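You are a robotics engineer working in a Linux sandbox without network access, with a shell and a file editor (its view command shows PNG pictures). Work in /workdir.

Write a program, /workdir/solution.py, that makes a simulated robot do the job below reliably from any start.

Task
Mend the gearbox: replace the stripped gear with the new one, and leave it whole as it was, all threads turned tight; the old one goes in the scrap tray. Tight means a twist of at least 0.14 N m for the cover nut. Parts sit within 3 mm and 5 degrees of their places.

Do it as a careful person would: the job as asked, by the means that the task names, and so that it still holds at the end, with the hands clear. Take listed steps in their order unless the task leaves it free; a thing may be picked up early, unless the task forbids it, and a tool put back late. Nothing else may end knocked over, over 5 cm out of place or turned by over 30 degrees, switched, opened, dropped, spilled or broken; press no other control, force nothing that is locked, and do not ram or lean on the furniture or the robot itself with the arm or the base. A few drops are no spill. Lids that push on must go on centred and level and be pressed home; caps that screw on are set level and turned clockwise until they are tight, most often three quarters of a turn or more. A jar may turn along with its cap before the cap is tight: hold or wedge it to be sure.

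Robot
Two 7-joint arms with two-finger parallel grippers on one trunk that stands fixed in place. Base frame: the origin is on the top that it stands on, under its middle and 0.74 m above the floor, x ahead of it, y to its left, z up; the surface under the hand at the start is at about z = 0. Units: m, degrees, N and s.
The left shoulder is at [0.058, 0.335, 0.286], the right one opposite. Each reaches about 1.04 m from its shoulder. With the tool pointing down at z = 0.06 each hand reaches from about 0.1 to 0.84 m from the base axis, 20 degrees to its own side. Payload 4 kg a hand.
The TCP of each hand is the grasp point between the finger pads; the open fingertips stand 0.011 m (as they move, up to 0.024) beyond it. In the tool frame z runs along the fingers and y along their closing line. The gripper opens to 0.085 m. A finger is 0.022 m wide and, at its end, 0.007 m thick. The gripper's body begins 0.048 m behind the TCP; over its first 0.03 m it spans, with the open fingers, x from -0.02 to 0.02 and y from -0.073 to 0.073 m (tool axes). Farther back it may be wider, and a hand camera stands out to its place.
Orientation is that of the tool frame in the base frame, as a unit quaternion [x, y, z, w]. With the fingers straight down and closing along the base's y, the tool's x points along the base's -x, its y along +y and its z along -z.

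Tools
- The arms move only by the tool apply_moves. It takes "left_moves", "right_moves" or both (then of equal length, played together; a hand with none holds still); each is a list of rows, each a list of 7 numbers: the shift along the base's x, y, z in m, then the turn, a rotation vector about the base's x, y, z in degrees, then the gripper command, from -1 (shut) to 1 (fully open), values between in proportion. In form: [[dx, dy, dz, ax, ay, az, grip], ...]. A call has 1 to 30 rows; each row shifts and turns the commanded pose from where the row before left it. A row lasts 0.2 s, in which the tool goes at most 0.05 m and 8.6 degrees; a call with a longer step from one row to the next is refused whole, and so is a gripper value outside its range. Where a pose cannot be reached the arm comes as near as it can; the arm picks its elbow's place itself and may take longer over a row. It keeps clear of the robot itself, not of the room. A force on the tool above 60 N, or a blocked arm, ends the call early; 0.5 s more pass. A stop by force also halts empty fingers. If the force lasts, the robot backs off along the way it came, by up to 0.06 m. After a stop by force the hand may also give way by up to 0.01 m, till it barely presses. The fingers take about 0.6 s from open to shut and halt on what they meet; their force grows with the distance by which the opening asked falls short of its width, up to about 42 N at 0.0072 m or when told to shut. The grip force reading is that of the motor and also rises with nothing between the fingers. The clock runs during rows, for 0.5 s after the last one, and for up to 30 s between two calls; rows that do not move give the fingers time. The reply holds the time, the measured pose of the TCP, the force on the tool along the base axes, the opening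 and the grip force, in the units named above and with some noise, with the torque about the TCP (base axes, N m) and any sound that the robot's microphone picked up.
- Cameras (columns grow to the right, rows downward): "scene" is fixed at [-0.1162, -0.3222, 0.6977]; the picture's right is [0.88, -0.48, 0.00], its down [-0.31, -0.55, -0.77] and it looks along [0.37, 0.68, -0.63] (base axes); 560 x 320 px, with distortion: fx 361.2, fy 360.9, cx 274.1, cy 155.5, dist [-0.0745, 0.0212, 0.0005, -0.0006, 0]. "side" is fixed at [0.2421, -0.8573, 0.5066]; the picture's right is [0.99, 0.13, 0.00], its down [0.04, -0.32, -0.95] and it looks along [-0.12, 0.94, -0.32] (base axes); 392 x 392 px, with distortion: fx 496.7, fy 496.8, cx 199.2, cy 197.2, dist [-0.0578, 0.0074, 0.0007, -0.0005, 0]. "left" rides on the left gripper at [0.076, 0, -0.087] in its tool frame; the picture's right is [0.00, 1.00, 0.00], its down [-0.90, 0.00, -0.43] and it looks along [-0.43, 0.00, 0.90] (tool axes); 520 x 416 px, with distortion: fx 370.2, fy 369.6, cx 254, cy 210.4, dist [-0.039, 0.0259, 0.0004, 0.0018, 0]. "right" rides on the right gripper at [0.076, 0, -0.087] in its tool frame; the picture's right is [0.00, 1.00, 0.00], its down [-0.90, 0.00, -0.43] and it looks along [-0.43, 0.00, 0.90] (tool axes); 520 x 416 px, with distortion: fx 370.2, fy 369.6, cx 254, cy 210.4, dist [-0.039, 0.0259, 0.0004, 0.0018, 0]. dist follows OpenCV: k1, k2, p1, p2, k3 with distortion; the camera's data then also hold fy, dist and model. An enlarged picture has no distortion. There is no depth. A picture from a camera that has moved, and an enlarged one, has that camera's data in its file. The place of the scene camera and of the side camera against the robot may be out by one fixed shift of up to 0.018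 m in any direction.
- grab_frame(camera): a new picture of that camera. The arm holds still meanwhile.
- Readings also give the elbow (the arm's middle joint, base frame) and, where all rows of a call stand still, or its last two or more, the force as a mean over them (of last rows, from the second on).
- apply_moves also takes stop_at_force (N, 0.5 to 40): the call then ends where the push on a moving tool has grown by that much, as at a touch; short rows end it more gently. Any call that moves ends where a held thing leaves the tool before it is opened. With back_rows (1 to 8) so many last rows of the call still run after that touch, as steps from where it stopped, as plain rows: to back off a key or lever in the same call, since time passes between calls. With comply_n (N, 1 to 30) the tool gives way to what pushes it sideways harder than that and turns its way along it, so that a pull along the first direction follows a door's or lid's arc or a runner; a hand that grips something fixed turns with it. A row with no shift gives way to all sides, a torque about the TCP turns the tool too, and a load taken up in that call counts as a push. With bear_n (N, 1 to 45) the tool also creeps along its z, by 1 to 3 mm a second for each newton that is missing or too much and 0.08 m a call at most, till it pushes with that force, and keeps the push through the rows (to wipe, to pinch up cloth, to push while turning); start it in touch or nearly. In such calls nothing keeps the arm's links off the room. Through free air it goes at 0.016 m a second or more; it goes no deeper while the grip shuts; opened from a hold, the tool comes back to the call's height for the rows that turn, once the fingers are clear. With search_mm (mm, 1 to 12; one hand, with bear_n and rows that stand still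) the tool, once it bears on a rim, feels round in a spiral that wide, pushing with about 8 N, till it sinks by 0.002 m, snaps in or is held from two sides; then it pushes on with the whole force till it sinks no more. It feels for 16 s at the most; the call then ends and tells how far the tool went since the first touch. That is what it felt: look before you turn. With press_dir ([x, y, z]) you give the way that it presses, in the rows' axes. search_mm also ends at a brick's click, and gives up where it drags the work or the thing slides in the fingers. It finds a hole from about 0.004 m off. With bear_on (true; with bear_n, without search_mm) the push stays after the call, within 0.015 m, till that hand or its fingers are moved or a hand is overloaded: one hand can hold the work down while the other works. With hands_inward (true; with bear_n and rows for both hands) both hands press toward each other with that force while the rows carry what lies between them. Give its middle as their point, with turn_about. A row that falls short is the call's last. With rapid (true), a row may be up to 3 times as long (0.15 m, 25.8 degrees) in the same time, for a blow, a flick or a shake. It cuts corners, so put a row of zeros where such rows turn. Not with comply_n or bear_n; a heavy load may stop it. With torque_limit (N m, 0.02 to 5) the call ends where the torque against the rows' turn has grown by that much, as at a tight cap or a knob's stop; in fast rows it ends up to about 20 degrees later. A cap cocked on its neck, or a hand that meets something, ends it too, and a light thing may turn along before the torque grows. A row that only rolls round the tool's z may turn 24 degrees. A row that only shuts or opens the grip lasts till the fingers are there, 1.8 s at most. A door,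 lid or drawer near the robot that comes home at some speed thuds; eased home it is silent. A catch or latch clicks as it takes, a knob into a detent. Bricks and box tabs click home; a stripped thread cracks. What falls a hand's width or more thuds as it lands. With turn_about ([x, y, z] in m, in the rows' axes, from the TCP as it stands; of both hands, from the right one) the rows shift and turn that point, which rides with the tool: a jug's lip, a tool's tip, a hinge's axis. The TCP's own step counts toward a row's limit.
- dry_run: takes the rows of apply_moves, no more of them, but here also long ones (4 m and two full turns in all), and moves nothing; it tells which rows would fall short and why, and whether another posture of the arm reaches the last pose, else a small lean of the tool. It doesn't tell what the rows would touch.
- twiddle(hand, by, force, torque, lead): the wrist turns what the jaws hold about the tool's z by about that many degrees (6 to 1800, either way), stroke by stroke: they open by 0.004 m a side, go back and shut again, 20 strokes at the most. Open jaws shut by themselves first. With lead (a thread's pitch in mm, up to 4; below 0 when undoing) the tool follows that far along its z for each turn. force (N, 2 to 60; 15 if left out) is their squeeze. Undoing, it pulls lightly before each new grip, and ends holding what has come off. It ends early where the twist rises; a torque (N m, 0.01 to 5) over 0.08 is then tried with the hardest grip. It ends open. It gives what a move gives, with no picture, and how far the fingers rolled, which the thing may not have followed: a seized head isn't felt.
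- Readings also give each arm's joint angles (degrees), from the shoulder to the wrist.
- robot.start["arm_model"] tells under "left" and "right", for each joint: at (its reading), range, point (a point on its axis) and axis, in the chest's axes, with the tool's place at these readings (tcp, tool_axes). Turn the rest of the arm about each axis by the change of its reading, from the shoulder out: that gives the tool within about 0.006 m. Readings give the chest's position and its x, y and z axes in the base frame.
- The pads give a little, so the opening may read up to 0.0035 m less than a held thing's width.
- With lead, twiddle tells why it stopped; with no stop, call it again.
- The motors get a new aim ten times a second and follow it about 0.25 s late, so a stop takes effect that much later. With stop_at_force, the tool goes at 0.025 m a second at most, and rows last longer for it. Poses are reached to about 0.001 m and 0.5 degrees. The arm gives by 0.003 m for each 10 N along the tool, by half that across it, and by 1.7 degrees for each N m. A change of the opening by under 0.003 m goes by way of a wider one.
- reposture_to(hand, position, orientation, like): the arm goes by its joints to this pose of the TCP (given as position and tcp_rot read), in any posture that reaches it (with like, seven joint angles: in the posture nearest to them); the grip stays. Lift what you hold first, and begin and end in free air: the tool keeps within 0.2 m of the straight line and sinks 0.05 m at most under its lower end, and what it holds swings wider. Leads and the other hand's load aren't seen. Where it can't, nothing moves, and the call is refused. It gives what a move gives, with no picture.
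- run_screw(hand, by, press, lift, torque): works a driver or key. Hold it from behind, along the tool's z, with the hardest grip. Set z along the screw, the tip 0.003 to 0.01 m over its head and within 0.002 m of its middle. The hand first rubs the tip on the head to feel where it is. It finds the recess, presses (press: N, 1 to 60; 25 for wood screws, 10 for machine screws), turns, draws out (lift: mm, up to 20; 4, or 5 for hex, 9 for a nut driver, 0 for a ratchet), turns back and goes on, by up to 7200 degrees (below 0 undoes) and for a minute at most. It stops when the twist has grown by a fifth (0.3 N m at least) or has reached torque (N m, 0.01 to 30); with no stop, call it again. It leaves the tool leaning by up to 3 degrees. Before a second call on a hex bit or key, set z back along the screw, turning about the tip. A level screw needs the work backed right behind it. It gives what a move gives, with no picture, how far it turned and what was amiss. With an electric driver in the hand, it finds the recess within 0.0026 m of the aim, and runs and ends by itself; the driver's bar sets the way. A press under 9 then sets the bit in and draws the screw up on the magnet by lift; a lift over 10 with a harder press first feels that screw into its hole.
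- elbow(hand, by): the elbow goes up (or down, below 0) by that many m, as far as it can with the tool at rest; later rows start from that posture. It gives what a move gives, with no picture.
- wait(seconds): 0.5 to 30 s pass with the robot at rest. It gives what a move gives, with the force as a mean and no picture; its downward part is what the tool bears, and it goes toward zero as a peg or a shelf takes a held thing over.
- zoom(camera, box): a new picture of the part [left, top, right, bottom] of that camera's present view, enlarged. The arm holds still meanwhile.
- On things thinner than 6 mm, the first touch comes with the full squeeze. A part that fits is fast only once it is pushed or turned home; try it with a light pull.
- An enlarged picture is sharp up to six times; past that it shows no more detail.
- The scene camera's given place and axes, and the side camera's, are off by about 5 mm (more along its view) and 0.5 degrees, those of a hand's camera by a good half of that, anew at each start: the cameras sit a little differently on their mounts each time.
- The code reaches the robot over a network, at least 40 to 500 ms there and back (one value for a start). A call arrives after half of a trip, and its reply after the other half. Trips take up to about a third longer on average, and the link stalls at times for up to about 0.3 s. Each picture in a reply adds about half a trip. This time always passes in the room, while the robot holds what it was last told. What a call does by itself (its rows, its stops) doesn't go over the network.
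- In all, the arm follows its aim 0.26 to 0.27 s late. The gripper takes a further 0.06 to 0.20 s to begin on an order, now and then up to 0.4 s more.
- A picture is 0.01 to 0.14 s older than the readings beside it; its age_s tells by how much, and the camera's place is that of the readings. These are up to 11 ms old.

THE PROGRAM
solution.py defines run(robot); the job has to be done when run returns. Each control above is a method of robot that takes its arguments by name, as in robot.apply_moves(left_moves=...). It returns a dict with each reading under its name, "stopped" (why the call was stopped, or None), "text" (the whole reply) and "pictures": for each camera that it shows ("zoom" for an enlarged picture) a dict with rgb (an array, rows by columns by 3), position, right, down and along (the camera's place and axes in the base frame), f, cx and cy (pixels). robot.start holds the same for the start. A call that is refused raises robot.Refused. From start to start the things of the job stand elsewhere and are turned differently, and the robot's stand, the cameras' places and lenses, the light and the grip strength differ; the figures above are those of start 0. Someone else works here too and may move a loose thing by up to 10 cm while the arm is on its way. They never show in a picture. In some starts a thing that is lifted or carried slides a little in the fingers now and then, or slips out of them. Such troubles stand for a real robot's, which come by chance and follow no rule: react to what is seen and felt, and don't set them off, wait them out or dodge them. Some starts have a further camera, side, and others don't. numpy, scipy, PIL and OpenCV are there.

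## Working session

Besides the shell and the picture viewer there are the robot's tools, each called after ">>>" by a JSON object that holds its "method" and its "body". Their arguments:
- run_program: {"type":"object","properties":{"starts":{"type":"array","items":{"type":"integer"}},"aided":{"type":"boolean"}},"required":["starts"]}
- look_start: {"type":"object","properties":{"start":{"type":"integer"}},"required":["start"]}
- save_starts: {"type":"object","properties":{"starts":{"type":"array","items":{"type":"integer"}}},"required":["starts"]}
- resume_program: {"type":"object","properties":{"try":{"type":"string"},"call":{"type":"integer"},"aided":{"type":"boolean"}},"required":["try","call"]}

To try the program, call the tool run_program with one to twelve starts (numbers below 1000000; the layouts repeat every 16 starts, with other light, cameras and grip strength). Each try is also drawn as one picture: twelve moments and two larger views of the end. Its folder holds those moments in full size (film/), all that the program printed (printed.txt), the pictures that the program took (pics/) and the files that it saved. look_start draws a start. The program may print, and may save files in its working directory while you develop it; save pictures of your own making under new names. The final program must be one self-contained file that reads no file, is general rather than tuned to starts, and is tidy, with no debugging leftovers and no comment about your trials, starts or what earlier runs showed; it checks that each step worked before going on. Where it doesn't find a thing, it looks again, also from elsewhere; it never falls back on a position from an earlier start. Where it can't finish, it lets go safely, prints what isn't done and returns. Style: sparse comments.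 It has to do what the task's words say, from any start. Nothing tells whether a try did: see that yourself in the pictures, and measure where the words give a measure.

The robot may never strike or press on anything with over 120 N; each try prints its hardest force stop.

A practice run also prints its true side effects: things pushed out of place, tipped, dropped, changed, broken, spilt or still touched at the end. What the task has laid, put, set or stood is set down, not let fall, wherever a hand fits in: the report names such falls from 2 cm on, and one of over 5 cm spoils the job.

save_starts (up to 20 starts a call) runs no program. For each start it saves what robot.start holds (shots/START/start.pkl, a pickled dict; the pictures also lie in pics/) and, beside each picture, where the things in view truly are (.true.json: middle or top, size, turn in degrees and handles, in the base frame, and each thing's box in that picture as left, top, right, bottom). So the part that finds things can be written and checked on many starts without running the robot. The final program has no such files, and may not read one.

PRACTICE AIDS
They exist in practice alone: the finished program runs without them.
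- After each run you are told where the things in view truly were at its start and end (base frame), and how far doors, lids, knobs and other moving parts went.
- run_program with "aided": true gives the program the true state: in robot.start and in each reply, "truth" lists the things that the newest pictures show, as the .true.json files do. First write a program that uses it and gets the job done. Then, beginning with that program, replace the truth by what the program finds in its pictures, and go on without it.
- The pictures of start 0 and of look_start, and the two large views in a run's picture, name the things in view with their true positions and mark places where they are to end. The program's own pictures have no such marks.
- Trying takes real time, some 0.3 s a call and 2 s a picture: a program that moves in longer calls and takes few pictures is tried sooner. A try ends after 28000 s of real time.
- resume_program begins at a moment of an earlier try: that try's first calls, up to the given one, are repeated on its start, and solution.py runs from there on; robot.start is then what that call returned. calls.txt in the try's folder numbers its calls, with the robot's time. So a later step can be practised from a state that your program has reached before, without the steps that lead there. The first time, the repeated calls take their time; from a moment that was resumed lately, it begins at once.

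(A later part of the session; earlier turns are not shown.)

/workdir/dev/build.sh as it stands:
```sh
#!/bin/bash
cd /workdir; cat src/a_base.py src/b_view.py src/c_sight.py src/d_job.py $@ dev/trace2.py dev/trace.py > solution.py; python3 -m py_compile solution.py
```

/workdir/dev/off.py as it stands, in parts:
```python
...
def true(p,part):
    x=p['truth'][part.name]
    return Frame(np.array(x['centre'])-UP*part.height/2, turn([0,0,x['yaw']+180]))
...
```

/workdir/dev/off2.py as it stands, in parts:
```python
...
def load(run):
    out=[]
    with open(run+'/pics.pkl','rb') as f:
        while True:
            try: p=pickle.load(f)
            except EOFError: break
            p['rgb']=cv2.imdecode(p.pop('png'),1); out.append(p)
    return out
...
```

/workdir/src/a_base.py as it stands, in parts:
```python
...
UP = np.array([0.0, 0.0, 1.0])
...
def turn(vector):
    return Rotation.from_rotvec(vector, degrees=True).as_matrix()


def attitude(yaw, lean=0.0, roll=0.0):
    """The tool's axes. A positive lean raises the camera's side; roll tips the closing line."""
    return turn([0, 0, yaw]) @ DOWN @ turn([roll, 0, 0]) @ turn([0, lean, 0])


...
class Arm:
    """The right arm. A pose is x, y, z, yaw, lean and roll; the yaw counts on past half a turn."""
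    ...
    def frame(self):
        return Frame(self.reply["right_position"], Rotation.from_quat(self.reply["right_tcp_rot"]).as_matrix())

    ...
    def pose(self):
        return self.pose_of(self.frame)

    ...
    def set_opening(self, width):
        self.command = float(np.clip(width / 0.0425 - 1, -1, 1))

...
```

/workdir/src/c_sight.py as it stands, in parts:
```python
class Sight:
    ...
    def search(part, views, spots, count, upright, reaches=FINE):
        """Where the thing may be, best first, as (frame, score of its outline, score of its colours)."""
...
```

```bash
cd /workdir; grep "^#" runs/032_start27/log.txt | cut -c1-150 | head -42; awk '/== seat spindle/{c++} c==1' runs/032_start27/log.txt | head -16 | cut -c1-260
```

```text
# calibrated 5 0.6423 [0.1599, 0.1894, -0.0] 89.8752 [-0.0, 0.0004, -0.0016, 0.0035, -0.0016, 0.0016]
# chart scrap tray [('0.53 0.60', 'err [-0.1, -0.6, -0.5] t0/0'), ('0.53 0.60', 'err [-0.1, -0.6, -0.5] t0/0')]
# chart new gear [('0.44 0.65', 'err [-0.3, 0.4, 0.0] t0/0'), ('0.15 0.52', 'err [201.5, 215.2, 0.0] t0/0')]
# == unscrew
# span -285 -90
# turned 2501.0804
# == set down nut
# held nut 0.83 err [-0.1, -0.9, -0.5] t0/0 change [-0.0, 0.1, 0.8]
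# short -0.775
# look nut 0.84 err [-0.1, -0.7, 0.0] t0/0
# == pick cover
# look cover 0.62 err [-0.1, 0.3, -0.0] t0/0
# held cover 0.59 err [-0.4, 0.3, 0.0] t1/0 change [-0.0, 0.2, -0.0]
# == set down cover
# held cover 0.65 err [-0.4, 0.5, -1.1] t0/1 change [0.2, -0.1, 0.6]
# short -0.5272
# look cover 0.71 err [-0.1, -0.3, 0.0] t0/0
# == pick spindle
# look spindle 0.68 err [-0.0, -0.7, -0.5] t0/0
# held spindle 0.66 err [0.2, -0.8, -0.5] t1/0 change [0.3, -0.0, -0.0]
# == put in cover
# held spindle 0.71 err [-0.0, 0.1, -1.4] t1/0 change [0.1, 0.1, 1.0]
# look cover 0.73 err [-0.7, -0.1, 0.0] t0/0
# short -1.1848
# look spindle 0.69 err [-0.2, -0.0, -1.5] t0/0
# == pick stripped gear
# look stripped gear 0.70 err [-0.2, -0.2, -0.0] t1/0
# held stripped gear 0.68 err [-0.7, 0.1, -0.0] t1/0 change [-0.6, 0.2, 0.0]
# == put in scrap tray
# held stripped gear 0.67 err [-0.9, -0.4, -0.5] t1/1 change [0.1, 0.0, 0.2]
# look scrap tray 0.86 err [-0.5, -0.4, -0.5] t0/0
# short -0.4661
# look stripped gear 0.66 err [0.1, 0.1, 0.0] t0/0
# == pick new gear
# look new gear 0.63 err [-0.8, -0.2, -0.0] t0/0
# held new gear 0.58 err [-0.5, -0.9, -0.0] t0/1 change [0.1, 0.1, 0.0]
# == seat new gear
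# held new gear 0.45 err [-1.1, -0.4, -0.4] t0/1 change [0.1, 0.2, 0.2]
# short -0.0974
# look new gear 0.55 err [-0.1, -0.2, -0.0] t1/0
# == pick spindle
# look spindle 0.68 err [-0.2, -0.8, -1.5] t0/0
# == seat spindle
236 rep t375.6 [-18.9 232.7 71.5] y-195.5 l0.1 F[-0.2, 0.1, 0.4] M[-0.02, 0.0, 0.0] w10.0 g34  spind[-19, 233, 41] y-90 t0 
237 rep t377.5 [-18.8 232.7 71.5] y-195.5 l0.1 F[0.6, -0.3, -0.2] M[0.01, 0.05, -0.02] w10.0 g34  
238 dry no 11: right hand would fall short: row 2 (row 2: the arm would meet the other arm; short by 0.014 m and 0.0 degrees; another posture of the arm reaches the last pose)
239 dry no 17: right hand would fall short: row 2 (row 2: the arm would meet the other arm; short by 0.014 m and 0.0 degrees; another posture of the arm reaches the last pose)
240 dry no 17: right hand would fall short: row 2 (row 2: the arm would meet the other arm; short by 0.014 m and 0.0 degrees; another posture of the arm reaches the last pose)
241 dry no 15: right hand would fall short: row 2 (row 2: the arm would meet the other arm; short by 0.014 m and 0.0 degrees; another posture of the arm reaches the last pose)
242 dry no 18: right hand would fall short: row 2 (row 2: the arm would meet the other arm; short by 0.014 m and 0.0 degrees; another posture of the arm reaches the last pose)
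243 dry no 23: right hand would fall short: row 2 (row 2: the arm would meet the other arm; short by 0.014 m and 0.0 degrees; another posture of the arm reaches the last pose)
244 dry no 12: right hand would fall short: row 2 (row 2: the arm would meet the other arm; short by 0.014 m and 0.0 degrees; another posture of the arm reaches the last pose)
245 dry no 19: right hand would fall short: row 2 (row 2: the arm would meet the other arm; short by 0.014 m and 0.0 degrees; another posture of the arm reaches the last pose)
246 dry no 19: right hand would fall short: row 2 (row 2: the arm would meet the other arm; short by 0.014 m and 0.0 degrees; another posture of the arm reaches the last pose)
247 dry no 15: right hand would fall short: row 2 (row 2: the arm would meet the other arm; short by 0.014 m and 0.0 degrees; another posture of the arm reaches the last pose)
248 dry no 20: right hand would fall short: row 2 (row 2: the arm would meet the other arm; short by 0.014 m and 0.0 degrees; another posture of the arm reaches the last pose)
249 dry no 25: right hand would fall short: row 2 (row 2: the arm would meet the other arm; short by 0.014 m and 0.0 degrees; another posture of the arm reaches the last pose)
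250 dry no 14: right hand would fall short: row 2 (row 2: the arm would meet the other arm; short by 0.014 m and 0.0 degrees; another posture of the arm reaches the last pose)
```

```bash
cd /workdir; awk '/== pick new gear/{c++} c>=1' runs/032_start16/log.txt | grep "^#" | cut -c1-230 | head -16;  awk '/== pick new gear/{c++} c==2' runs/032_start16/log.txt | head -8 | cut -c1-260
```

```text
# == pick new gear
# look new gear 0.17 err [15.5, -17.0, 10.0] t0/112
# TROUBLE the new gear is not where it was
# == find new gear
# guesses [('0.57 0.59', 'err [0.2, -2.5, 4.8] t113/112'), ('0.57 0.58', 'err [0.2, -2.4, 4.8] t114/112'), ('0.23 0.38', 'err [-66.3, -223.9, 10.7] t45/112'), ('0.22 0.37', 'err [-65.2, -227.0, 13.3] t54/112')]
# rest area 24.3962
# rest area 0.0
# inspect new gear [('0.68', 'err [0.2, -0.4, 1.4] t112/112'), ('0.67', 'err [0.3, -0.6, 2.0] t113/112'), ('0.67', 'err [0.4, -0.6, 2.2] t113/112')]
# == pick new gear
# TROUBLE the new gear is out of reach
# == find new gear
# guesses [('0.57 0.65', 'err [-0.0, -0.4, 1.4] t114/112'), ('0.57 0.64', 'err [-0.0, -0.5, 1.6] t114/112'), ('0.19 0.41', 'err [68.8, -83.9, 6.1] t153/112'), ('0.18 0.41', 'err [68.7, -84.1, 7.3] t152/112')]
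# rest area 156.1239
# rest area 0.0
# inspect new gear [('0.73', 'err [0.2, -0.2, 1.4] t112/112'), ('0.70', 'err [0.1, -0.4, 1.9] t113/112'), ('0.21', 'err [2.4, -3.7, 3.6] t163/112')]
# == pick new gear
# == pick new gear
224 app1 t410.4 [286.3 380.6 96.2] y-44.9 l24.8 F[0.6, -0.7, 1.0] M[-0.01, -0.04, -0.01] w21.4 g0  stops so far: 1
# TROUBLE the new gear is out of reach
225 app1 t412.3 [286.3 380.6 96.2] y-44.9 l24.8 F[0.2, -0.4, 0.2] M[-0.03, -0.02, 0.01] w29.6 g0  stops so far: 1
226 app8 t414.7 [287.1 381.3 131.6] y-44.8 l24.8 F[0.4, 0.4, -0.2] M[0.0, -0.01, 0.02] w29.6 g0 stop=10 stops so far: 1
# == find new gear
227 app1 t416.4 [287.3 381.3 131.2] y-44.7 l24.8 F[-0.1, -0.5, 0.1] M[0.02, -0.01, 0.01] w84.8 g0  stops so far: 1
228 dry no 30: right hand would fall short: row 13, 14, 15, 16, 17 (row 13: joint 4 at its end (1 is at the shoulder); short by 0.002 m and 4.0 degrees; another posture of the arm reaches the last pose)
```

```bash
cd /workdir; python3 dev/pv.py 4 400 '032_start16' 'look new' 'around' 'inspect' >/dev/null; python3 - <<'E'
import cv2
im=cv2.imread('/workdir/tmp/a.png'); cv2.imwrite('/workdir/tmp/a.png', im[:960])
E
grep -n "stops so far: 1" runs/032_start16/log.txt | head -2 | cut -c1-330; grep -n "new g\[" runs/032_start16/log.txt | cut -c1-200 | head -8; cat runs/032_start16/printed.txt | tail -3
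```

```text
175:152 app7 t299.4 [-0.4 238.8 63.0] y-270.2 l-0.6 F[-0.1, 0.2, -0.9] M[0.0, -0.02, 0.05] w9.9 g24 stop=3 spind[0, 240, 32] y-90 t1 cover[0, 202, 4] y-90 t0 stops so far: 1 | stopped in row 7 (right hand): the arm was blocked (arm near the robot's body); the commanded pose is now the measured one
176:153 app12 t302.6 [-0.5 239.7 61.7] y-270.1 l-0.8 F[0.8, -1.2, 5.0] M[0.0, -0.05, 0.01] w9.9 g24 bear=5,comp=1.5,pres=[0, 0, -1] spind[0, 240, 31] y-90 t1 stops so far: 1
1:1 rep t3.2 [373.4 45.8 245.1] y0.1 l-0.0 F[0.4, 0.7, 0.1] M[0.01, 0.0, 0.01] w85.4 g0  new g[262, 419, 24] y-95 t0 spind[160, 173, 57] y-90 t0 cover[160, 190, 58] y-90 t0 nut[160, 228, 69] y-90 t0 s
226:192 app15 t352.5 [259.7 408.4 82.4] y-269.7 l-12.7 F[0.3, -0.4, -1.2] M[0.0, -0.04, 0.0] w21.7 g0  new g[237, 433, 14] y-130 t112 stops so far: 1
The new gear is out of reach.
Not finished: too much has gone wrong. Not in place: new gear, spindle, cover, nut.
sim 1300 s, real 1699 s, 733 calls
```

View /workdir/tmp/a.png

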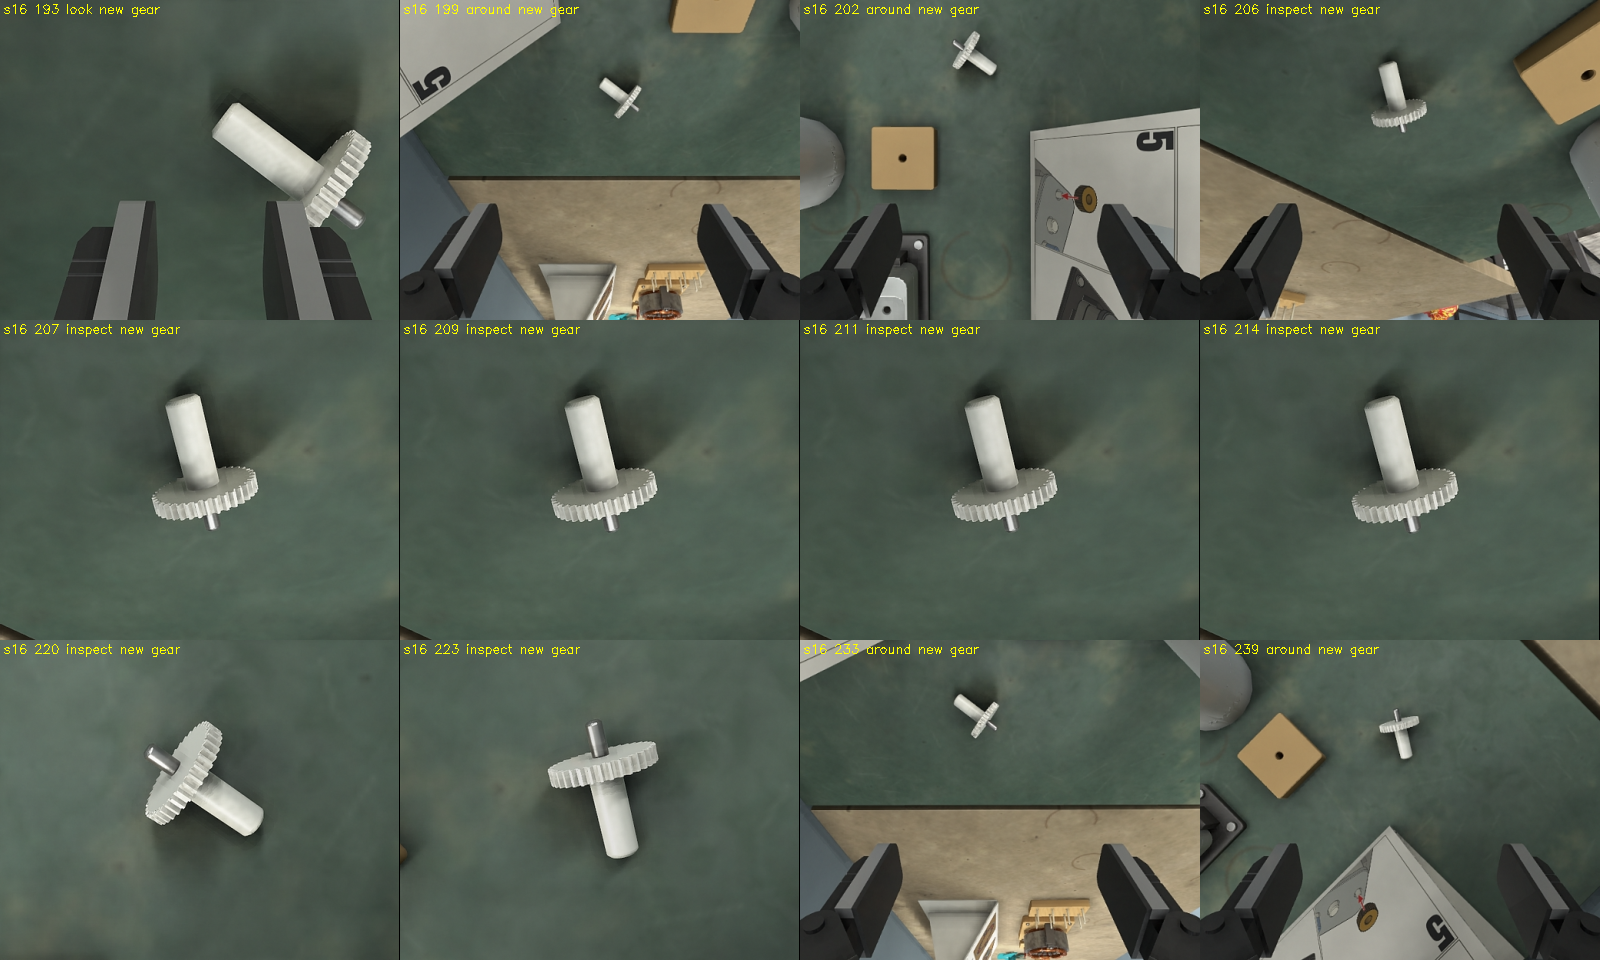

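```bash
cd /workdir; cat > dev/lg.sh <<'E'
#!/bin/bash
# lg.sh run from to : compact log
awk -v a=$2 -v b=$3 '{ if ($1+0>0) n=$1+0; if (n>=a && n<=b) print }' /workdir/runs/$1/log.txt | sed -E 's/right hand out of reach, approached as far as the arm can/OOR/; s/stopped in row ([0-9]+) \(right hand\): /S\1 /; s/the force on the tool changed by as much as was asked/force/; s/; the commanded pose.*//; s/right hand would fall short: row [0-9, ]+//; s/stops so far: [0-9]+//; s/the arm would meet //; s/; (no clear|another) posture.*//; s/ \(1 is at the shoulder\)//' | awk '{ if ($2=="dry") { d++; if (d<=2) print } else { if (d>2) print "  ..." d " dry"; d=0; print } }' | cut -c1-${4:-190}
E
chmod +x dev/lg.sh; grep -n "TROUBLE\|^# span\|^# ==\|^# nut gap\|^# turned" runs/032_start21/log.txt | cut -c1-100 | tr '\n' ';'; echo; for s in 19 24 26; do echo $s; grep -B1 "TROUBLE" runs/032_start$s/log.txt | grep -v "^--" | cut -c1-150 | sed -E 's/right hand would fall short: row [0-9, ]+//' | head -20; done
```

```text
32:# == unscrew;53:# TROUBLE there is no room to turn the nut;56:# == unscrew;71:# span -255 -165;306:# turned 2170.14;308:# == set down nut;325:# == pick cover;343:# == set down cover;360:# == pick spindle;374:# == put in cover;395:# == pick stripped gear;409:# == put in scrap tray;430:# == pick new gear;442:# == seat new gear;461:# == pick spindle;474:# == seat spindle;503:# == pick cover;520:# == seat cover;539:# == pick nut;555:# == seat nut;568:# == tighten;577:# span -270 -150;682:# nut gap -1.2983 0.81 err [-0.5, 0.6, -1.3] t0/0;683:# == slip;712:# TROUBLE the cover has shifted under the nut;714:# == unscrew;728:# span -270 -150;849:# turned 2557.241;851:# == set down nut;868:# == pick cover;883:# == seat cover;903:# == pick nut;910:# TROUBLE the nut is not where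 it was;913:# == find nut;942:# == pick nut;955:# == seat nut;985:# == tighten;995:# span -255 -150;1238:# nut gap -1.0559 0.78 err [-0.4, -0.4, -1.1] t0/0;1239:# == slip;1271:# nut gap -0.4125 0.84 err [-0.5, -0.5, -0.4] t0/0;
19
# look spindle 0.67 err [0.1, -0.5, -1.5] t0/0
# TROUBLE there is no way to put the spindle down
# look spindle 0.66 err [-0.1, -0.5, -1.5] t0/0
# TROUBLE there is no way to put the spindle down
24
292 app5 t432.9 [0.4 237.1 117.6] y-270.3 l-0.2 F[-1.0, 0.2, -0.3] M[0.0, 0.01, -0.01] w0.0 g32  spind[1, 239, 31] y-94 t0 hardest press of base, trun
# TROUBLE the spindle has slipped out
# look spindle 0.69 err [0.6, -0.6, -1.5] t0/0
# TROUBLE there is no way to put the spindle down
# look spindle 0.68 err [0.9, -0.8, -1.5] t0/0
# TROUBLE there is no way to put the spindle down
# look spindle 0.68 err [0.8, -0.1, -1.5] t0/0
# TROUBLE there is no way to put the spindle down
691 dry no 25: (row 25: the arm would meet the robot's body; short by 0.029 m and 0.0 degrees; another posture of 
# TROUBLE the cover is out of reach
729 app1 t788.3 [-0.0 202.1 50.7] y-270.5 l-0.0 F[0.6, -0.2, -0.5] M[0.02, 0.01, 0.01] w66.0 g0  hardest press of base, trunk or arm so far: 55 N | st
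# TROUBLE no hold on the cover
739 app2 t801.5 [-0.3 202.5 51.5] y-271.0 l-0.1 F[0.6, 0.6, 0.5] M[-0.01, -0.01, -0.02] w66.0 g0  hardest press of base, trunk or arm so far: 55 N | s
# TROUBLE no hold on the cover
750 app1 t815.1 [0.7 203.2 51.0] y-270.5 l-0.2 F[-0.3, 0.0, 0.0] M[0.0, 0.0, -0.01] w66.1 g0  hardest press of base, trunk or arm so far: 55 N | stops
# TROUBLE no hold on the cover
760 app1 t827.5 [0.2 202.0 51.3] y-270.5 l-0.2 F[0.5, 0.2, 0.2] M[0.0, -0.03, -0.02] w66.3 g0  hardest press of base, trunk or arm so far: 55 N | stop
# TROUBLE no hold on the cover
769 dry no 21: (row 20: the arm would meet the robot's body; short by 0.011 m and 0.0 degrees; another posture
# TROUBLE the cover is out of reach
26
# look cover 0.68 err [0.1, 0.0, -0.0] t0/0
# TROUBLE there is no way to put the cover down
```

```bash
cd /workdir; dev/lg.sh 032_start21 30 50 170; echo; dev/lg.sh 032_start24 268 296 230; grep -h "hardest press" runs/032_start*/printed.txt | head -3; for s in runs/032_start*; do echo -n "$s "; grep -o "hardest press[^|]*" $s/log.txt | tail -1; echo; done | grep hardest
```

```text
30 dry ok
31 app9 t53.3 [161.1 277.6 115.4] y-210.0 l0.0 F[-0.7, -0.5, -0.9] M[-0.03, 0.01, 0.02] w28.1 g0  
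32 app1 t54.3 [158.7 277.7 117.8] y-210.1 l-0.0 F[-0.3, 0.9, -0.2] M[-0.01, 0.01, 0.01] w28.1 g0  
33 app1 t55.2 [158.9 277.6 116.0] y-210.1 l-0.0 F[-0.1, -0.6, 0.5] M[0.0, -0.01, 0.02] w28.1 g0  
34 app6 t57.2 [160.8 277.2 88.6] y-209.5 l0.0 F[-0.2, -0.2, -0.9] M[-0.03, 0.01, -0.01] w28.1 g0 stop=4 
35 dry no 10: (row 8: the robot's body; short by 0.0 m and 4.0 degrees
36 dry no 8: (row 3: the robot's body; short by 0.0 m and 5.0 degrees
  ...14 dry
# TROUBLE there is no room to turn the nut
49 app1 t61.5 [160.4 277.7 89.2] y-209.5 l-0.1 F[-0.7, 2.5, 0.5] M[0.04, 0.01, 0.0] w35.8 g0  strip[160, 247, 46] y-88 t1 
50 app8 t63.8 [159.5 277.8 124.5] y-209.5 l-0.0 F[0.2, 0.0, -0.2] M[-0.02, 0.0, 0.03] w35.8 g0 stop=10 strip[160, 247, 46] y-87 t0 
# == unscrew

268 dry no 24: (row 2: the other arm; short by 0.004 m and 0.0 degrees
269 dry no 22: (row 2: the other arm; short by 0.004 m and 0.0 degrees
  ...22 dry
# == put in cover
290 rep t430.1 [0.9 238.7 70.8] y-269.8 l0.1 F[-0.1, 0.2, 0.6] M[0.02, 0.01, 0.01] w10.1 g44  hardest press of base, trunk or arm so far: 55 N | 
291 dry ok
292 app5 t432.9 [0.4 237.1 117.6] y-270.3 l-0.2 F[-1.0, 0.2, -0.3] M[0.0, 0.01, -0.01] w0.0 g32  spind[1, 239, 31] y-94 t0 hardest press of base, trunk or arm so far: 55 N |  | S5 the held thing left the tool
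# TROUBLE the spindle has slipped out
293 app8 t434.6 [0.2 236.9 133.6] y-270.3 l-0.2 F[0.1, 0.3, -0.1] M[0.0, 0.0, -0.01] w0.0 g32 stop=10 OOR: row 5 (row 5: the other arm; short by 0.004 m and 0.0 degrees) | hardest press of base, trunk or arm so far: 55 N | 
# == find spindle
294 app1 t436.2 [0.2 236.8 134.0] y-270.3 l-0.2 F[0.6, -0.2, -0.6] M[-0.04, -0.01, -0.02] w84.6 g0  hardest press of base, trunk or arm so far: 55 N | 
295 dry no 30: (row 2: the other arm; short by 0.003 m and 7.0 degrees
296 dry no 21: (row 7: the robot's body; short by 0.005 m and 15.0 degrees
runs/032_start18 hardest press of base, trunk or arm so far: 50 N 
runs/032_start24 hardest press of base, trunk or arm so far: 55 N 
```

```bash
cd /workdir; for s in 18 24; do n=$(grep -m1 "hardest press" runs/032_start$s/log.txt | cut -d' ' -f1); dev/lg.sh 032_start$s $((n-5)) $((n+1)) 260; echo; done; grep -n "stops so far\|blocked" runs/032_start*/log.txt | grep "blocked" | cut -c1-130 | head -20
```

```text
1 rep t2.3 [376.2 7.4 375.1] y0.0 l0.0 F[-1.0, -0.3, 0.1] M[-0.03, 0.03, 0.02] w85.3 g0  new g[241, 186, 24] y70 t0 spind[160, 173, 57] y-90 t0 cover[160, 190, 58] y-90 t0 nut[160, 228, 69] y-90 t0 strip[160, 197, 46] y-90 t0 gearb[391, 178, 133] y-90 t0 gear 
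2 rep t3.6 [376.1 7.7 375.1] y0.0 l0.0 F[0.9, 0.1, -0.3] M[0.02, 0.0, 0.01] w85.3 g0  the left wrist leant on something, up to 60 N | hardest press of base, trunk or arm so far: 50 N |  | stopped (left hand): the arm was blocked (hand on something outside)

1 rep t2.2 [371.9 58.7 337.8] y0.0 l0.0 F[0.0, 0.2, 0.6] M[-0.01, -0.01, 0.0] w85.3 g0  new g[242, 301, 24] y-83 t0 spind[160, 173, 57] y-90 t0 cover[160, 190, 58] y-90 t0 nut[160, 228, 69] y-90 t0 strip[160, 197, 46] y-90 t0 gearb[384, 190, 133] y-90 t0 tray[
2 rep t6.4 [371.7 59.0 337.8] y0.0 l0.0 F[-0.4, -0.4, 0.0] M[-0.03, 0.03, 0.03] w85.3 g0  the left wrist leant on something, up to 7 N | hardest press of base, trunk or arm so far: 55 N | 

runs/032_start16/log.txt:175:152 app7 t299.4 [-0.4 238.8 63.0] y-270.2 l-0.6 F[-0.1, 0.2, -0.9] M[0.0, -0.02, 0.05] w9.9 g24 stop=
runs/032_start18/log.txt:1:1 rep t2.3 [376.2 7.4 375.1] y0.0 l0.0 F[-1.0, -0.3, 0.1] M[-0.03, 0.03, 0.02] w85.3 g0  new g[241, 186
runs/032_start18/log.txt:2:2 rep t3.6 [376.1 7.7 375.1] y0.0 l0.0 F[0.9, 0.1, -0.3] M[0.02, 0.0, 0.01] w85.3 g0  the left wrist le
runs/032_start20/log.txt:1:1 rep t3.4 [371.7 62.2 274.0] y-0.1 l0.0 F[0.3, 0.7, -0.6] M[-0.03, 0.0, -0.02] w85.2 g0  new g[50, 146
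runs/032_start24/log.txt:1:1 rep t2.2 [371.9 58.7 337.8] y0.0 l0.0 F[0.0, 0.2, 0.6] M[-0.01, -0.01, 0.0] w85.3 g0  new g[242, 301,
runs/032_start24/log.txt:824:728 app6 t787.3 [-0.0 202.1 50.6] y-270.5 l-0.0 F[-0.2, -0.2, 0.8] M[0.01, 0.0, 0.02] w66.0 g0 stop=4
```

```bash
cd /workdir; python3 - <<'E'
import pickle,glob
import numpy as np
for f in sorted(glob.glob('shots/*/start.pkl'), key=lambda f:int(f.split('/')[1])):
    s=pickle.load(open(f,'rb'))
    print(f.split('/')[1], s['left_position'], s['left_joint angles'], s['left_elbow'], s['right_position'])
E
for s in 18 20 24; do grep -m3 " rep " runs/032_start$s/log.txt | sed -E 's/\[3.*(new g|  )//' | grep -o "^[0-9]* rep t[0-9.]*\|the left.*\|stopped.*" | tr '\n' ' '; echo; head -4 runs/032_start$s/calls.txt | cut -c1-250; done; ls runs/032_start18/film
```

```text
0 [0.4336, 0.6149, 0.2902] [-22.4, 23.5, 23.0, 81.2, -9.2, 77.2, -134.3] [0.2153, 0.398, 0.6723] [0.3737, 0.0426, 0.245]
1 [0.389, 0.4925, 0.3072] [-1.8, 8.9, 29.2, 97.7, -4.5, 74.6, -148.1] [0.1289, 0.3398, 0.6996] [0.3732, 0.0474, 0.3059]
2 [0.4134, 0.5428, 0.3475] [-7.9, 14.5, 31.2, 83.9, -7.5, 83.7, -141.0] [0.1679, 0.3509, 0.6908] [0.3716, 0.0577, 0.2662]
3 [0.4046, 0.6134, 0.3169] [-27.5, 19.1, 17.5, 82.0, -5.7, 79.8, -135.0] [0.1811, 0.3994, 0.6812] [0.3762, 0.0039, 0.271]
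4 [0.3927, 0.4889, 0.3751] [0.7, 7.6, 31.1, 86.7, -3.9, 86.8, -149.6] [0.1196, 0.3368, 0.7017] [0.3726, 0.0515, 0.2452]
5 [0.3872, 0.4932, 0.36] [12.3, 8.2, 46.1, 90.1, -5.9, 84.2, -145.9] [0.1249, 0.3236, 0.7031] [0.3752, 0.0283, 0.3401]
6 [0.4025, 0.4833, 0.2978] [18.2, 13.1, 53.0, 98.2, -10.8, 74.1, -142.9] [0.1589, 0.3074, 0.6948] [0.3738, 0.0424, 0.3031]
7 [0.4352, 0.4512, 0.3658] [12.1, 12.1, 38.8, 84.2, -7.6, 86.3, -153.5] [0.1489, 0.3172, 0.6943] [0.3762, 0.0002, 0.2774]
8 [0.3653, 0.5095, 0.3656] [-3.2, 5.5, 31.0, 90.6, -2.8, 84.7, -145.7] [0.1033, 0.3372, 0.7023] [0.3712, 0.0599, 0.3055]
9 [0.4256, 0.4606, 0.2794] [19.4, 16.0, 50.8, 98.5, -13.0, 71.7, -145.6] [0.1746, 0.2967, 0.6896] [0.3756, 0.0188, 0.3011]
10 [0.4306, 0.5806, 0.3484] [-12.0, 19.8, 33.1, 77.1, -10.7, 86.1, -135.8] [0.1984, 0.3683, 0.6787] [0.3761, 0.0079, 0.3419]
11 [0.4205, 0.5994, 0.3303] [-18.1, 20.0, 27.8, 79.5, -9.2, 82.8, -134.4] [0.1962, 0.383, 0.6805] [0.3705, 0.0655, 0.3354]
12 [0.3667, 0.4893, 0.375] [-2.3, 4.0, 27.8, 90.2, -1.9, 86.2, -149.8] [0.091, 0.3362, 0.7061] [0.3762, 0.0004, 0.3522]
13 [0.3634, 0.4814, 0.3296] [-10.2, 4.0, 17.9, 98.4, -1.3, 77.8, -151.7] [0.0896, 0.3398, 0.7044] [0.376, 0.0009, 0.3044]
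14 [0.4348, 0.6141, 0.2928] [-25.3, 23.2, 18.2, 80.6, -7.2, 77.4, -136.3] [0.2108, 0.406, 0.6736] [0.3765, 0.0067, 0.3496]
15 [0.4236, 0.5916, 0.3351] [-15.9, 19.8, 29.5, 79.1, -9.6, 83.6, -135.1] [0.1989, 0.377, 0.6807] [0.3723, 0.0547, 0.3171]
1 rep t2.3 the left wrist leant on something, up to 54 N | hardest press of base, trunk or arm so far: 49 N | stops so far: 1 | stopped (left hand): the arm was blocked (hand on something outside); the commanded pose is now the measured one 2 rep t3.6 the left wrist leant on something, up to 60 N | hardest press of base, trunk or arm so far: 50 N | stops so far: 2 | stopped (left hand): the arm was blocked (hand on something outside); the commanded pose is now the measured one 3 rep t8.6 the left wrist leant on something, up to 5 N | hardest press of base, trunk or arm so far: 50 N | stops so far: 2 
1 2.3 s reposture_to
2 3.6 s reposture_to
3 8.6 s reposture_to
4 11.0 s reposture_to
1 rep t3.4 stopped (left hand): the arm was blocked (hand on something outside); the commanded pose is now the measured one 2 rep t5.8 3 rep t8.4 
1 3.4 s reposture_to
2 5.8 s reposture_to
3 8.4 s reposture_to
4 10.7 s reposture_to
1 rep t2.2 the left wrist leant on something, up to 59 N | hardest press of base, trunk or arm so far: 55 N | stops so far: 1 | stopped (left hand): the arm was blocked (hand on something outside); the commanded pose is now the measured one 2 rep t6.4 the left wrist leant on something, up to 7 N | hardest press of base, trunk or arm so far: 55 N | stops so far: 1 3 rep t9.3 
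1 2.2 s reposture_to
2 6.4 s reposture_to
3 9.3 s reposture_to
4 12.2 s reposture_to
00_0s.png
01_31s.png
02_63s.png
03_88s.png
04_112s.png
05_143s.png
06_200s.png
07_250s.png
08_310s.png
09_383s.png
10_500s.png
11_621s.png
```

View /workdir/runs/032_start18/film.png

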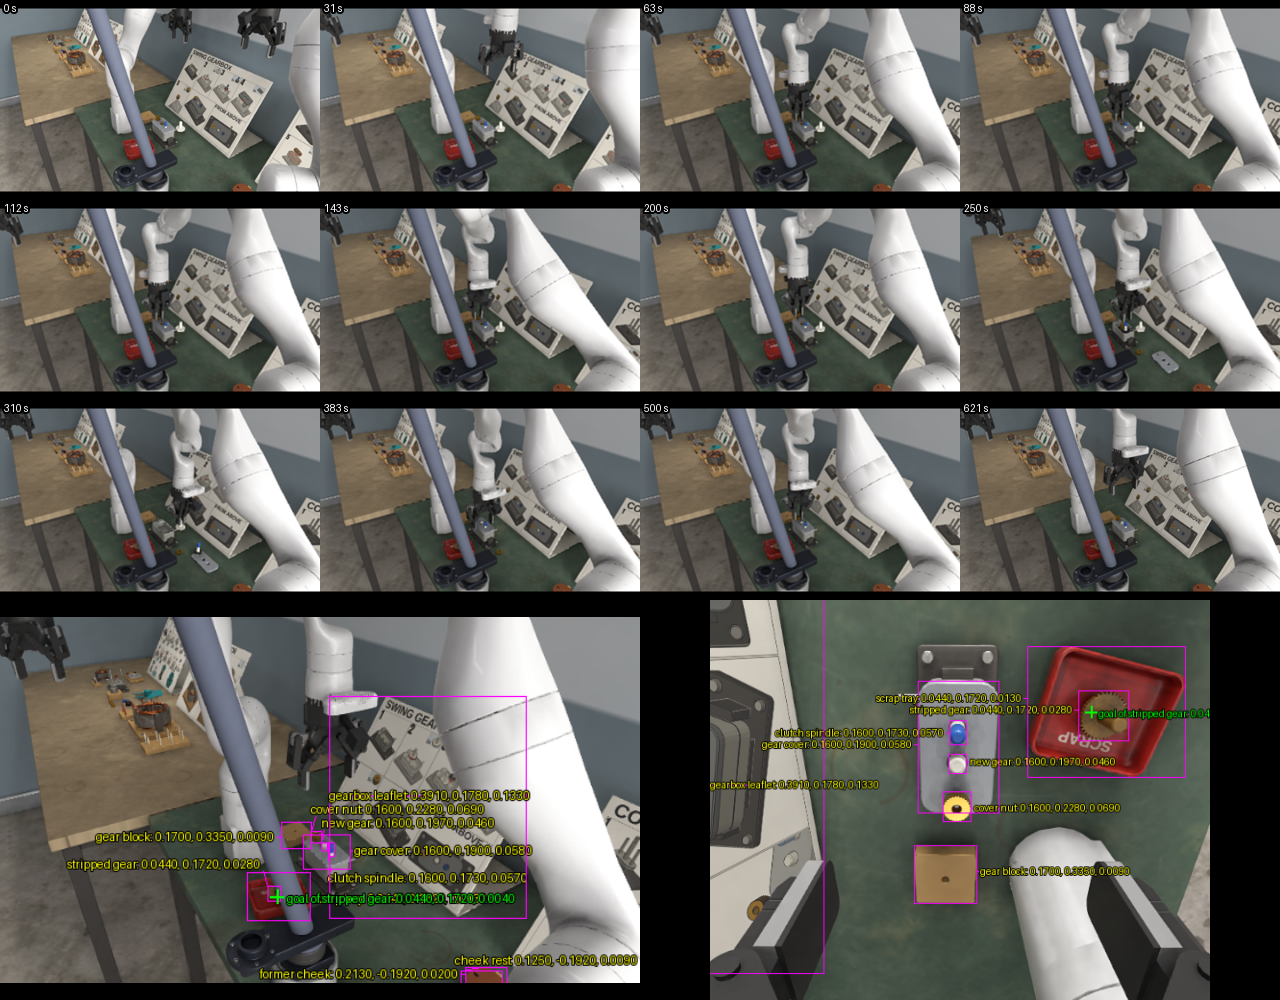

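>>> {"method": "save_starts", "body": {"starts": [17,18,20,24]}}

```text
shots/17: start.pkl, pics/000_scene.true.json, pics/000_right.true.json, pics/000_left.true.json, pics/000_side.true.json
shots/18: start.pkl, pics/000_scene.true.json, pics/000_right.true.json, pics/000_left.true.json, pics/000_side.true.json
shots/20: start.pkl, pics/000_scene.true.json, pics/000_right.true.json, pics/000_left.true.json, pics/000_side.true.json
shots/24: start.pkl, pics/000_scene.true.json, pics/000_right.true.json, pics/000_left.true.json, pics/000_side.true.json
```

```bash
cd /workdir; python3 - <<'E'
import pickle,glob,json
import numpy as np
for n in (17,18,20,24):
    s=pickle.load(open('shots/%d/start.pkl'%n,'rb'))
    print(n, s['left_position'], s['left_joint angles'], s['right_position'])
seen={}
for j in glob.glob('shots/*/pics/*.true.json')+glob.glob('shots/*/*.true.json'):
    if int(j.split('/')[1])%16==5: continue
    t=json.load(open(j))
    for x in (t['things'] if isinstance(t,dict) else t):
        c=x.get('centre')
        if c and (c[1]>0.5 or c[0]>0.45): seen[x['name']]=(c,x.get('size'),x.get('yaw'))
for k,v in seen.items(): print(k,v)
E
ls shots/18/pics
```

```text
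17 [0.3869, 0.5655, 0.3018] [-16.1, 14.1, 25.5, 92.3, -6.2, 75.0, -137.5] [0.3762, 0.0044, 0.2907]
18 [0.4066, 0.445, 0.3019] [43.0, 23.2, 86.4, 99.7, -23.6, 79.6, -132.4] [0.376, 0.0077, 0.3751]
20 [0.4065, 0.4378, 0.3176] [37.6, 13.0, 68.3, 97.6, -12.3, 77.8, -147.1] [0.3712, 0.0631, 0.2742]
24 [0.4273, 0.4591, 0.2816] [31.7, 22.2, 71.3, 98.4, -21.7, 75.2, -135.9] [0.3717, 0.0589, 0.3378]
000_left.json
000_left.png
000_left.true.json
000_right.json
000_right.png
000_right.true.json
000_scene.json
000_scene.png
000_scene.true.json
000_side.json
000_side.png
000_side.true.json
```

```bash
cd /workdir; cat > dev/x1.py <<'E'

def run(robot):
    import re
    arm = Arm(robot); arm.set_opening(0.028)
    print(arm.pose.round(4), robot.start['right_elbow'], robot.start['right_joint angles'], robot.start['left_joint angles'])
    away = np.array([0.1, -0.057, 0]); away /= np.linalg.norm(away)
    base = np.array([0.16, 0.2775, 0.0905])
    for dz in (0, 0.005):
      for off, tilt in ((-0.001, 0), (0, 0), (0.001, 0), (0.002, 0), (0.004, 0), (0, 1), (0, 2), (0, 4)):
        out = []
        for end in (-290, -130):
            R0 = arm.frame.R
            T = turn(np.cross(UP, away) * tilt)
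            R1 = T @ attitude(-210)
            rows = [[*(base + off * away + dz * UP - arm.frame.p), *Rotation.from_matrix(R1 @ R0.T).as_rotvec(degrees=True), arm.command]]
            rows += [[0, 0, 0, 0, 0, (end + 210) / 10, arm.command]] * 10
            t = robot.dry_run(right_moves=np.array(rows, float).tolist())['text']
            m = re.search(r'row ([0-9, ]+) \(', t)
            out.append(m.group(1) if m else 'ok')
        print(dz, off, tilt, out)
E
dev/build.sh dev/x1.py
```

```text
(no output)
```

>>> {"method": "resume_program", "body": {"try": "032_start21", "call": 34}}

```text
start 21: the program ran to its end; ended at 64 s after 32 calls; force stops 0; side effects: none; picture: runs/034_start21/film.png
truly, at the start (base frame, m): new gear middle [0.229, 0.102, 0.024], turned -15.0 degrees; clutch spindle middle [0.16, 0.223, 0.057], turned -90.0 degrees; gear cover middle [0.16, 0.24, 0.058], turned -90.0 degrees; cover nut middle [0.16, 0.278, 0.069], turned -90.0 degrees; stripped gear middle [0.16, 0.247, 0.046], turned -90.0 degrees; scrap tray top [0.071, 0.169, 0.004], turned -8.0 degrees; gearbox leaflet middle [0.385, 0.264, 0.133], turned -88.0 degrees; former cheek middle [0.213, -0.142, 0.02], turned -88.0 degrees; coil former leaflet middle [0.384, -0.31, 0.133], turned -90.0 degrees; former cheek middle [0.125, -0.142, 0.02], turned -90.0 degrees; cheek rest middle [0.125, -0.142, 0.009], turned -90.0 degrees; scrap tray middle [0.071, 0.169, 0.013], turned -8.0 degrees
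truly, at the end (base frame, m): new gear middle [0.229, 0.102, 0.024], turned -15.0 degrees; clutch spindle middle [0.16, 0.223, 0.057], turned -90.0 degrees; gear cover middle [0.16, 0.24, 0.058], turned -90.0 degrees; cover nut middle [0.16, 0.278, 0.069], turned -90.0 degrees; stripped gear middle [0.16, 0.247, 0.046], turned -90.0 degrees; scrap tray top [0.071, 0.169, 0.004], turned -8.0 degrees; gear block middle [0.17, 0.385, 0.009], turned -90.0 degrees; scrap tray middle [0.071, 0.169, 0.013], turned -8.0 degrees; gearbox leaflet middle [0.385, 0.264, 0.133], turned -88.0 degrees; former cheek middle [0.125, -0.142, 0.02], turned -90.0 degrees; former cheek middle [0.213, -0.142, 0.02], turned -88.0 degrees; cheek rest middle [0.125, -0.142, 0.009], turned -90.0 degrees; former cheek middle [0.037, -0.142, 0.02], turned -92.0 degrees
[ 1.604000e-01  2.777000e-01  8.940000e-02 -2.095454e+02  1.108000e-01
  2.920000e-02] [0.0446, 0.0145, 0.5282] [93.5, 54.6, 28.7, 64.7, -25.1, 66.4, -94.9] [-141.3, 14.9, 5.3, 80.1, -1.1, 85.1, -88.7]
0 -0.001 0 ['3, 4, 5, 6, 7, 8, 9, 10, 11', '3, 4, 5, 6, 7, 8, 9, 10, 11']
0 0 0 ['9, 10, 11', '9, 10, 11']
0 0.001 0 ['9, 10, 11', '9, 10, 11']
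0 0.002 0 ['9, 10, 11', '9, 10, 11']
0 0.004 0 ['9, 10, 11', '10, 11']
0 0 1 ['9, 10, 11', '9, 10, 11']
0 0 2 ['9, 10, 11', '9, 10, 11']
0 0 4 ['10, 11', '10, 11']
0.005 -0.001 0 ['3, 4, 5, 6, 7, 8, 9, 10, 11', '3, 4, 5, 6, 7, 8, 9, 10, 11']
0.005 0 0 ['9, 10, 11', '9, 10, 11']
0.005 0.001 0 ['9, 10, 11', '9, 10, 11']
0.005 0.002 0 ['9, 10, 11', '9, 10, 11']
0.005 0.004 0 ['9, 10, 11', '10, 11']
0.005 0 1 ['9, 10, 11', '9, 10, 11']
0.005 0 2 ['9, 10, 11', '9, 10, 11']
0.005 0 4 ['10, 11', '10, 11']
sim 56 s, real 22 s, 32 calls
```

```bash
cd /workdir; n=$(grep -B3 "TROUBLE the cover has shifted" runs/032_start21/log.txt | grep -o "^[0-9]*" | tail -1); dev/lg.sh 032_start21 $((n-27)) $n 150 | grep -v "app1 \|dry"; n=$(grep -B3 "TROUBLE the nut is not where" runs/032_start21/log.txt | grep -o "^[0-9]*" | tail -1); dev/lg.sh 032_start21 $((n-3)) $n 170; grep -A8 "find nut" runs/032_start21/log.txt | head -1;  grep "^# look nut\|^# inspect nut\|^# held nut\|^# look cover" runs/032_start21/log.txt | cut -c1-150; python3 dev/pv.py 4 400 '032_start21' 'look nut' 'look cover'
```

```text
610 app12 t928.2 [158.7 274.2 89.9] y-150.1 l0.2 F[-1.8, 2.2, 1.1] M[0.02, 0.0, 0.01] w27.3 g0  new g[161, 246, 47] y-12 t3 spind[163, 222, 57] y-105 
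614 app10 t933.3 [159.7 277.5 91.1] y-169.0 l0.2 F[0.6, 0.2, -0.2] M[-0.05, -0.03, -0.1] w19.9 g27 torq=0.08 new g[161, 247, 47] y-13 t2 nut[160, 277,
615 pic gap nut
# nut gap -1.2983 0.81 err [-0.5, 0.6, -1.3] t0/0
# == slip
616 app3 t935.7 [159.9 277.7 90.5] y-180.0 l0.1 F[0.2, -0.2, 0.2] M[0.02, 0.04, -0.03] w27.9 g0  nut[160, 278, 69] y-88 t0 
618 app30 t946.0 [160.0 277.8 89.9] y-239.7 l0.3 F[1.6, 1.5, -0.2] M[0.05, -0.01, 0.1] w20.1 g27 torq=0.25 new g[161, 247, 47] y-12 t2 nut[160, 277, 6
# twist 0.1
619 app7 t948.1 [159.4 277.6 90.6] y-196.9 l0.1 F[-0.2, 0.0, 0.6] M[0.0, 0.0, 0.01] w27.9 g0  nut[160, 278, 69] y-99 t0 OOR: row 6 (row 6: the robot's
621 app30 t959.0 [160.0 277.0 90.9] y-256.9 l0.3 F[3.1, 1.5, -0.6] M[0.08, 0.03, 0.08] w19.9 g27 torq=0.25 nut[160, 278, 69] y-101 t0 
# twist 0.08
622 app9 t961.0 [159.0 278.1 90.0] y-231.2 l0.3 F[0.2, -0.2, 1.0] M[0.03, -0.01, 0.0] w28.0 g0  OOR: row 5 (row 5: the robot's body; short by 0.0 m an
624 app30 t971.1 [160.0 278.4 90.5] y-267.7 l0.0 F[2.7, 1.2, -0.5] M[0.02, -0.02, -0.02] w20.2 g27 torq=0.25 nut[160, 278, 69] y-102 t0 
# twist -0.02
625 app10 t974.1 [158.7 276.7 90.0] y-198.4 l0.1 F[0.3, 0.0, 0.6] M[0.03, 0.05, 0.01] w28.1 g0  OOR: row 9 (row 9: the robot's body; short by 0.0 m an
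628 app30 t984.4 [158.5 278.7 91.2] y-218.6 l0.0 F[1.3, 2.3, 0.1] M[0.08, -0.02, 0.0] w19.9 g27 torq=0.25 nut[160, 278, 69] y-103 t0 
# twist 0.0
629 app6 t986.5 [159.6 277.0 90.0] y-179.8 l0.1 F[-0.2, 0.3, -0.6] M[0.0, 0.01, 0.0] w28.1 g0  
631 app30 t997.0 [160.5 276.7 89.9] y-226.4 l0.3 F[2.2, -1.1, -0.4] M[-0.06, -0.05, 0.12] w20.0 g27 torq=0.25 nut[160, 278, 69] y-104 t0 
# twist 0.12
633 app5 t1000.1 [159.0 278.3 134.8] y-226.8 l0.3 F[0.4, 0.3, 0.3] M[-0.02, 0.0, 0.0] w28.0 g0  forme[213, -142, 20] y-88 t0 
636 app7 t1004.3 [160.3 237.9 130.8] y-269.8 l-0.1 F[0.5, -0.2, 1.0] M[-0.03, -0.02, -0.02] w85.2 g0  forme[37, -142, 20] y-92 t0 
637 pic look cover
# look cover 0.60 err [-0.5, -0.3, -0.0] t0/0
# TROUBLE the cover has shifted under the nut
815 dry ok
816 app7 t1316.5 [181.0 129.6 79.0] y-269.2 l0.3 F[-0.2, 0.2, -0.5] M[-0.01, 0.01, -0.02] w28.3 g0  
817 app5 t1318.3 [180.6 130.8 55.7] y-269.7 l-0.3 F[0.2, 0.8, 0.7] M[0.01, 0.0, 0.02] w28.3 g0 stop=4 nut[211, 89, 7] y3 t0 
818 pic look nut
# look nut 0.09 err [-29.4, 45.5, 0.0] t0/0
# TROUBLE the nut is not where it was
# == find nut
# held nut 0.82 err [0.3, 0.6, -0.2] t0/0 change [-0.1, 0.0, 0.6]
# look nut 0.83 err [0.2, 0.0, 0.0] t0/0
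# look cover 0.64 err [-0.0, 0.2, -0.0] t0/0
# look cover 0.70 err [0.7, 0.1, -0.0] t0/0
# look cover 0.75 err [-0.8, 0.3, -0.0] t0/0
# look cover 0.71 err [0.7, 0.1, -0.0] t0/0
# look cover 0.62 err [0.2, 0.5, -0.0] t0/0
# look nut 0.84 err [0.1, 0.1, 0.0] t0/0
# held nut 0.82 err [0.0, -0.4, -0.0] t0/0 change [0.5, -0.1, 0.0]
# held nut 0.79 err [0.3, -0.1, -0.1] t0/0 change [-0.1, -0.0, 0.3]
# look cover 0.60 err [-0.5, -0.3, -0.0] t0/0
# held nut 0.82 err [-0.3, -0.1, -1.4] t0/0 change [-0.0, -0.1, 1.4]
# look nut 0.83 err [0.3, 0.2, 0.0] t0/0
# look cover 0.62 err [-0.4, -0.5, -0.0] t0/0
# look cover 0.62 err [0.1, -0.1, -0.0] t0/0
# look nut 0.09 err [-29.4, 45.5, 0.0] t0/0
# inspect nut [('0.84', 'err [-0.1, 0.5, 1.4] t0/0'), ('0.83', 'err [-0.2, 0.5, 2.9] t2/0'), ('0.83', 'err [-0.2, 0.4, 2.9] t2/0')]
# look nut 0.82 err [-0.2, 0.4, 0.0] t0/0
# held nut 0.80 err [-0.9, -0.4, -0.1] t0/0 change [0.7, -0.1, 0.0]
# held nut 0.82 err [0.6, -0.2, -0.2] t0/0 change [-0.1, -0.1, -0.5]
# look cover 0.60 err [0.2, -1.3, -0.0] t0/0
14
```

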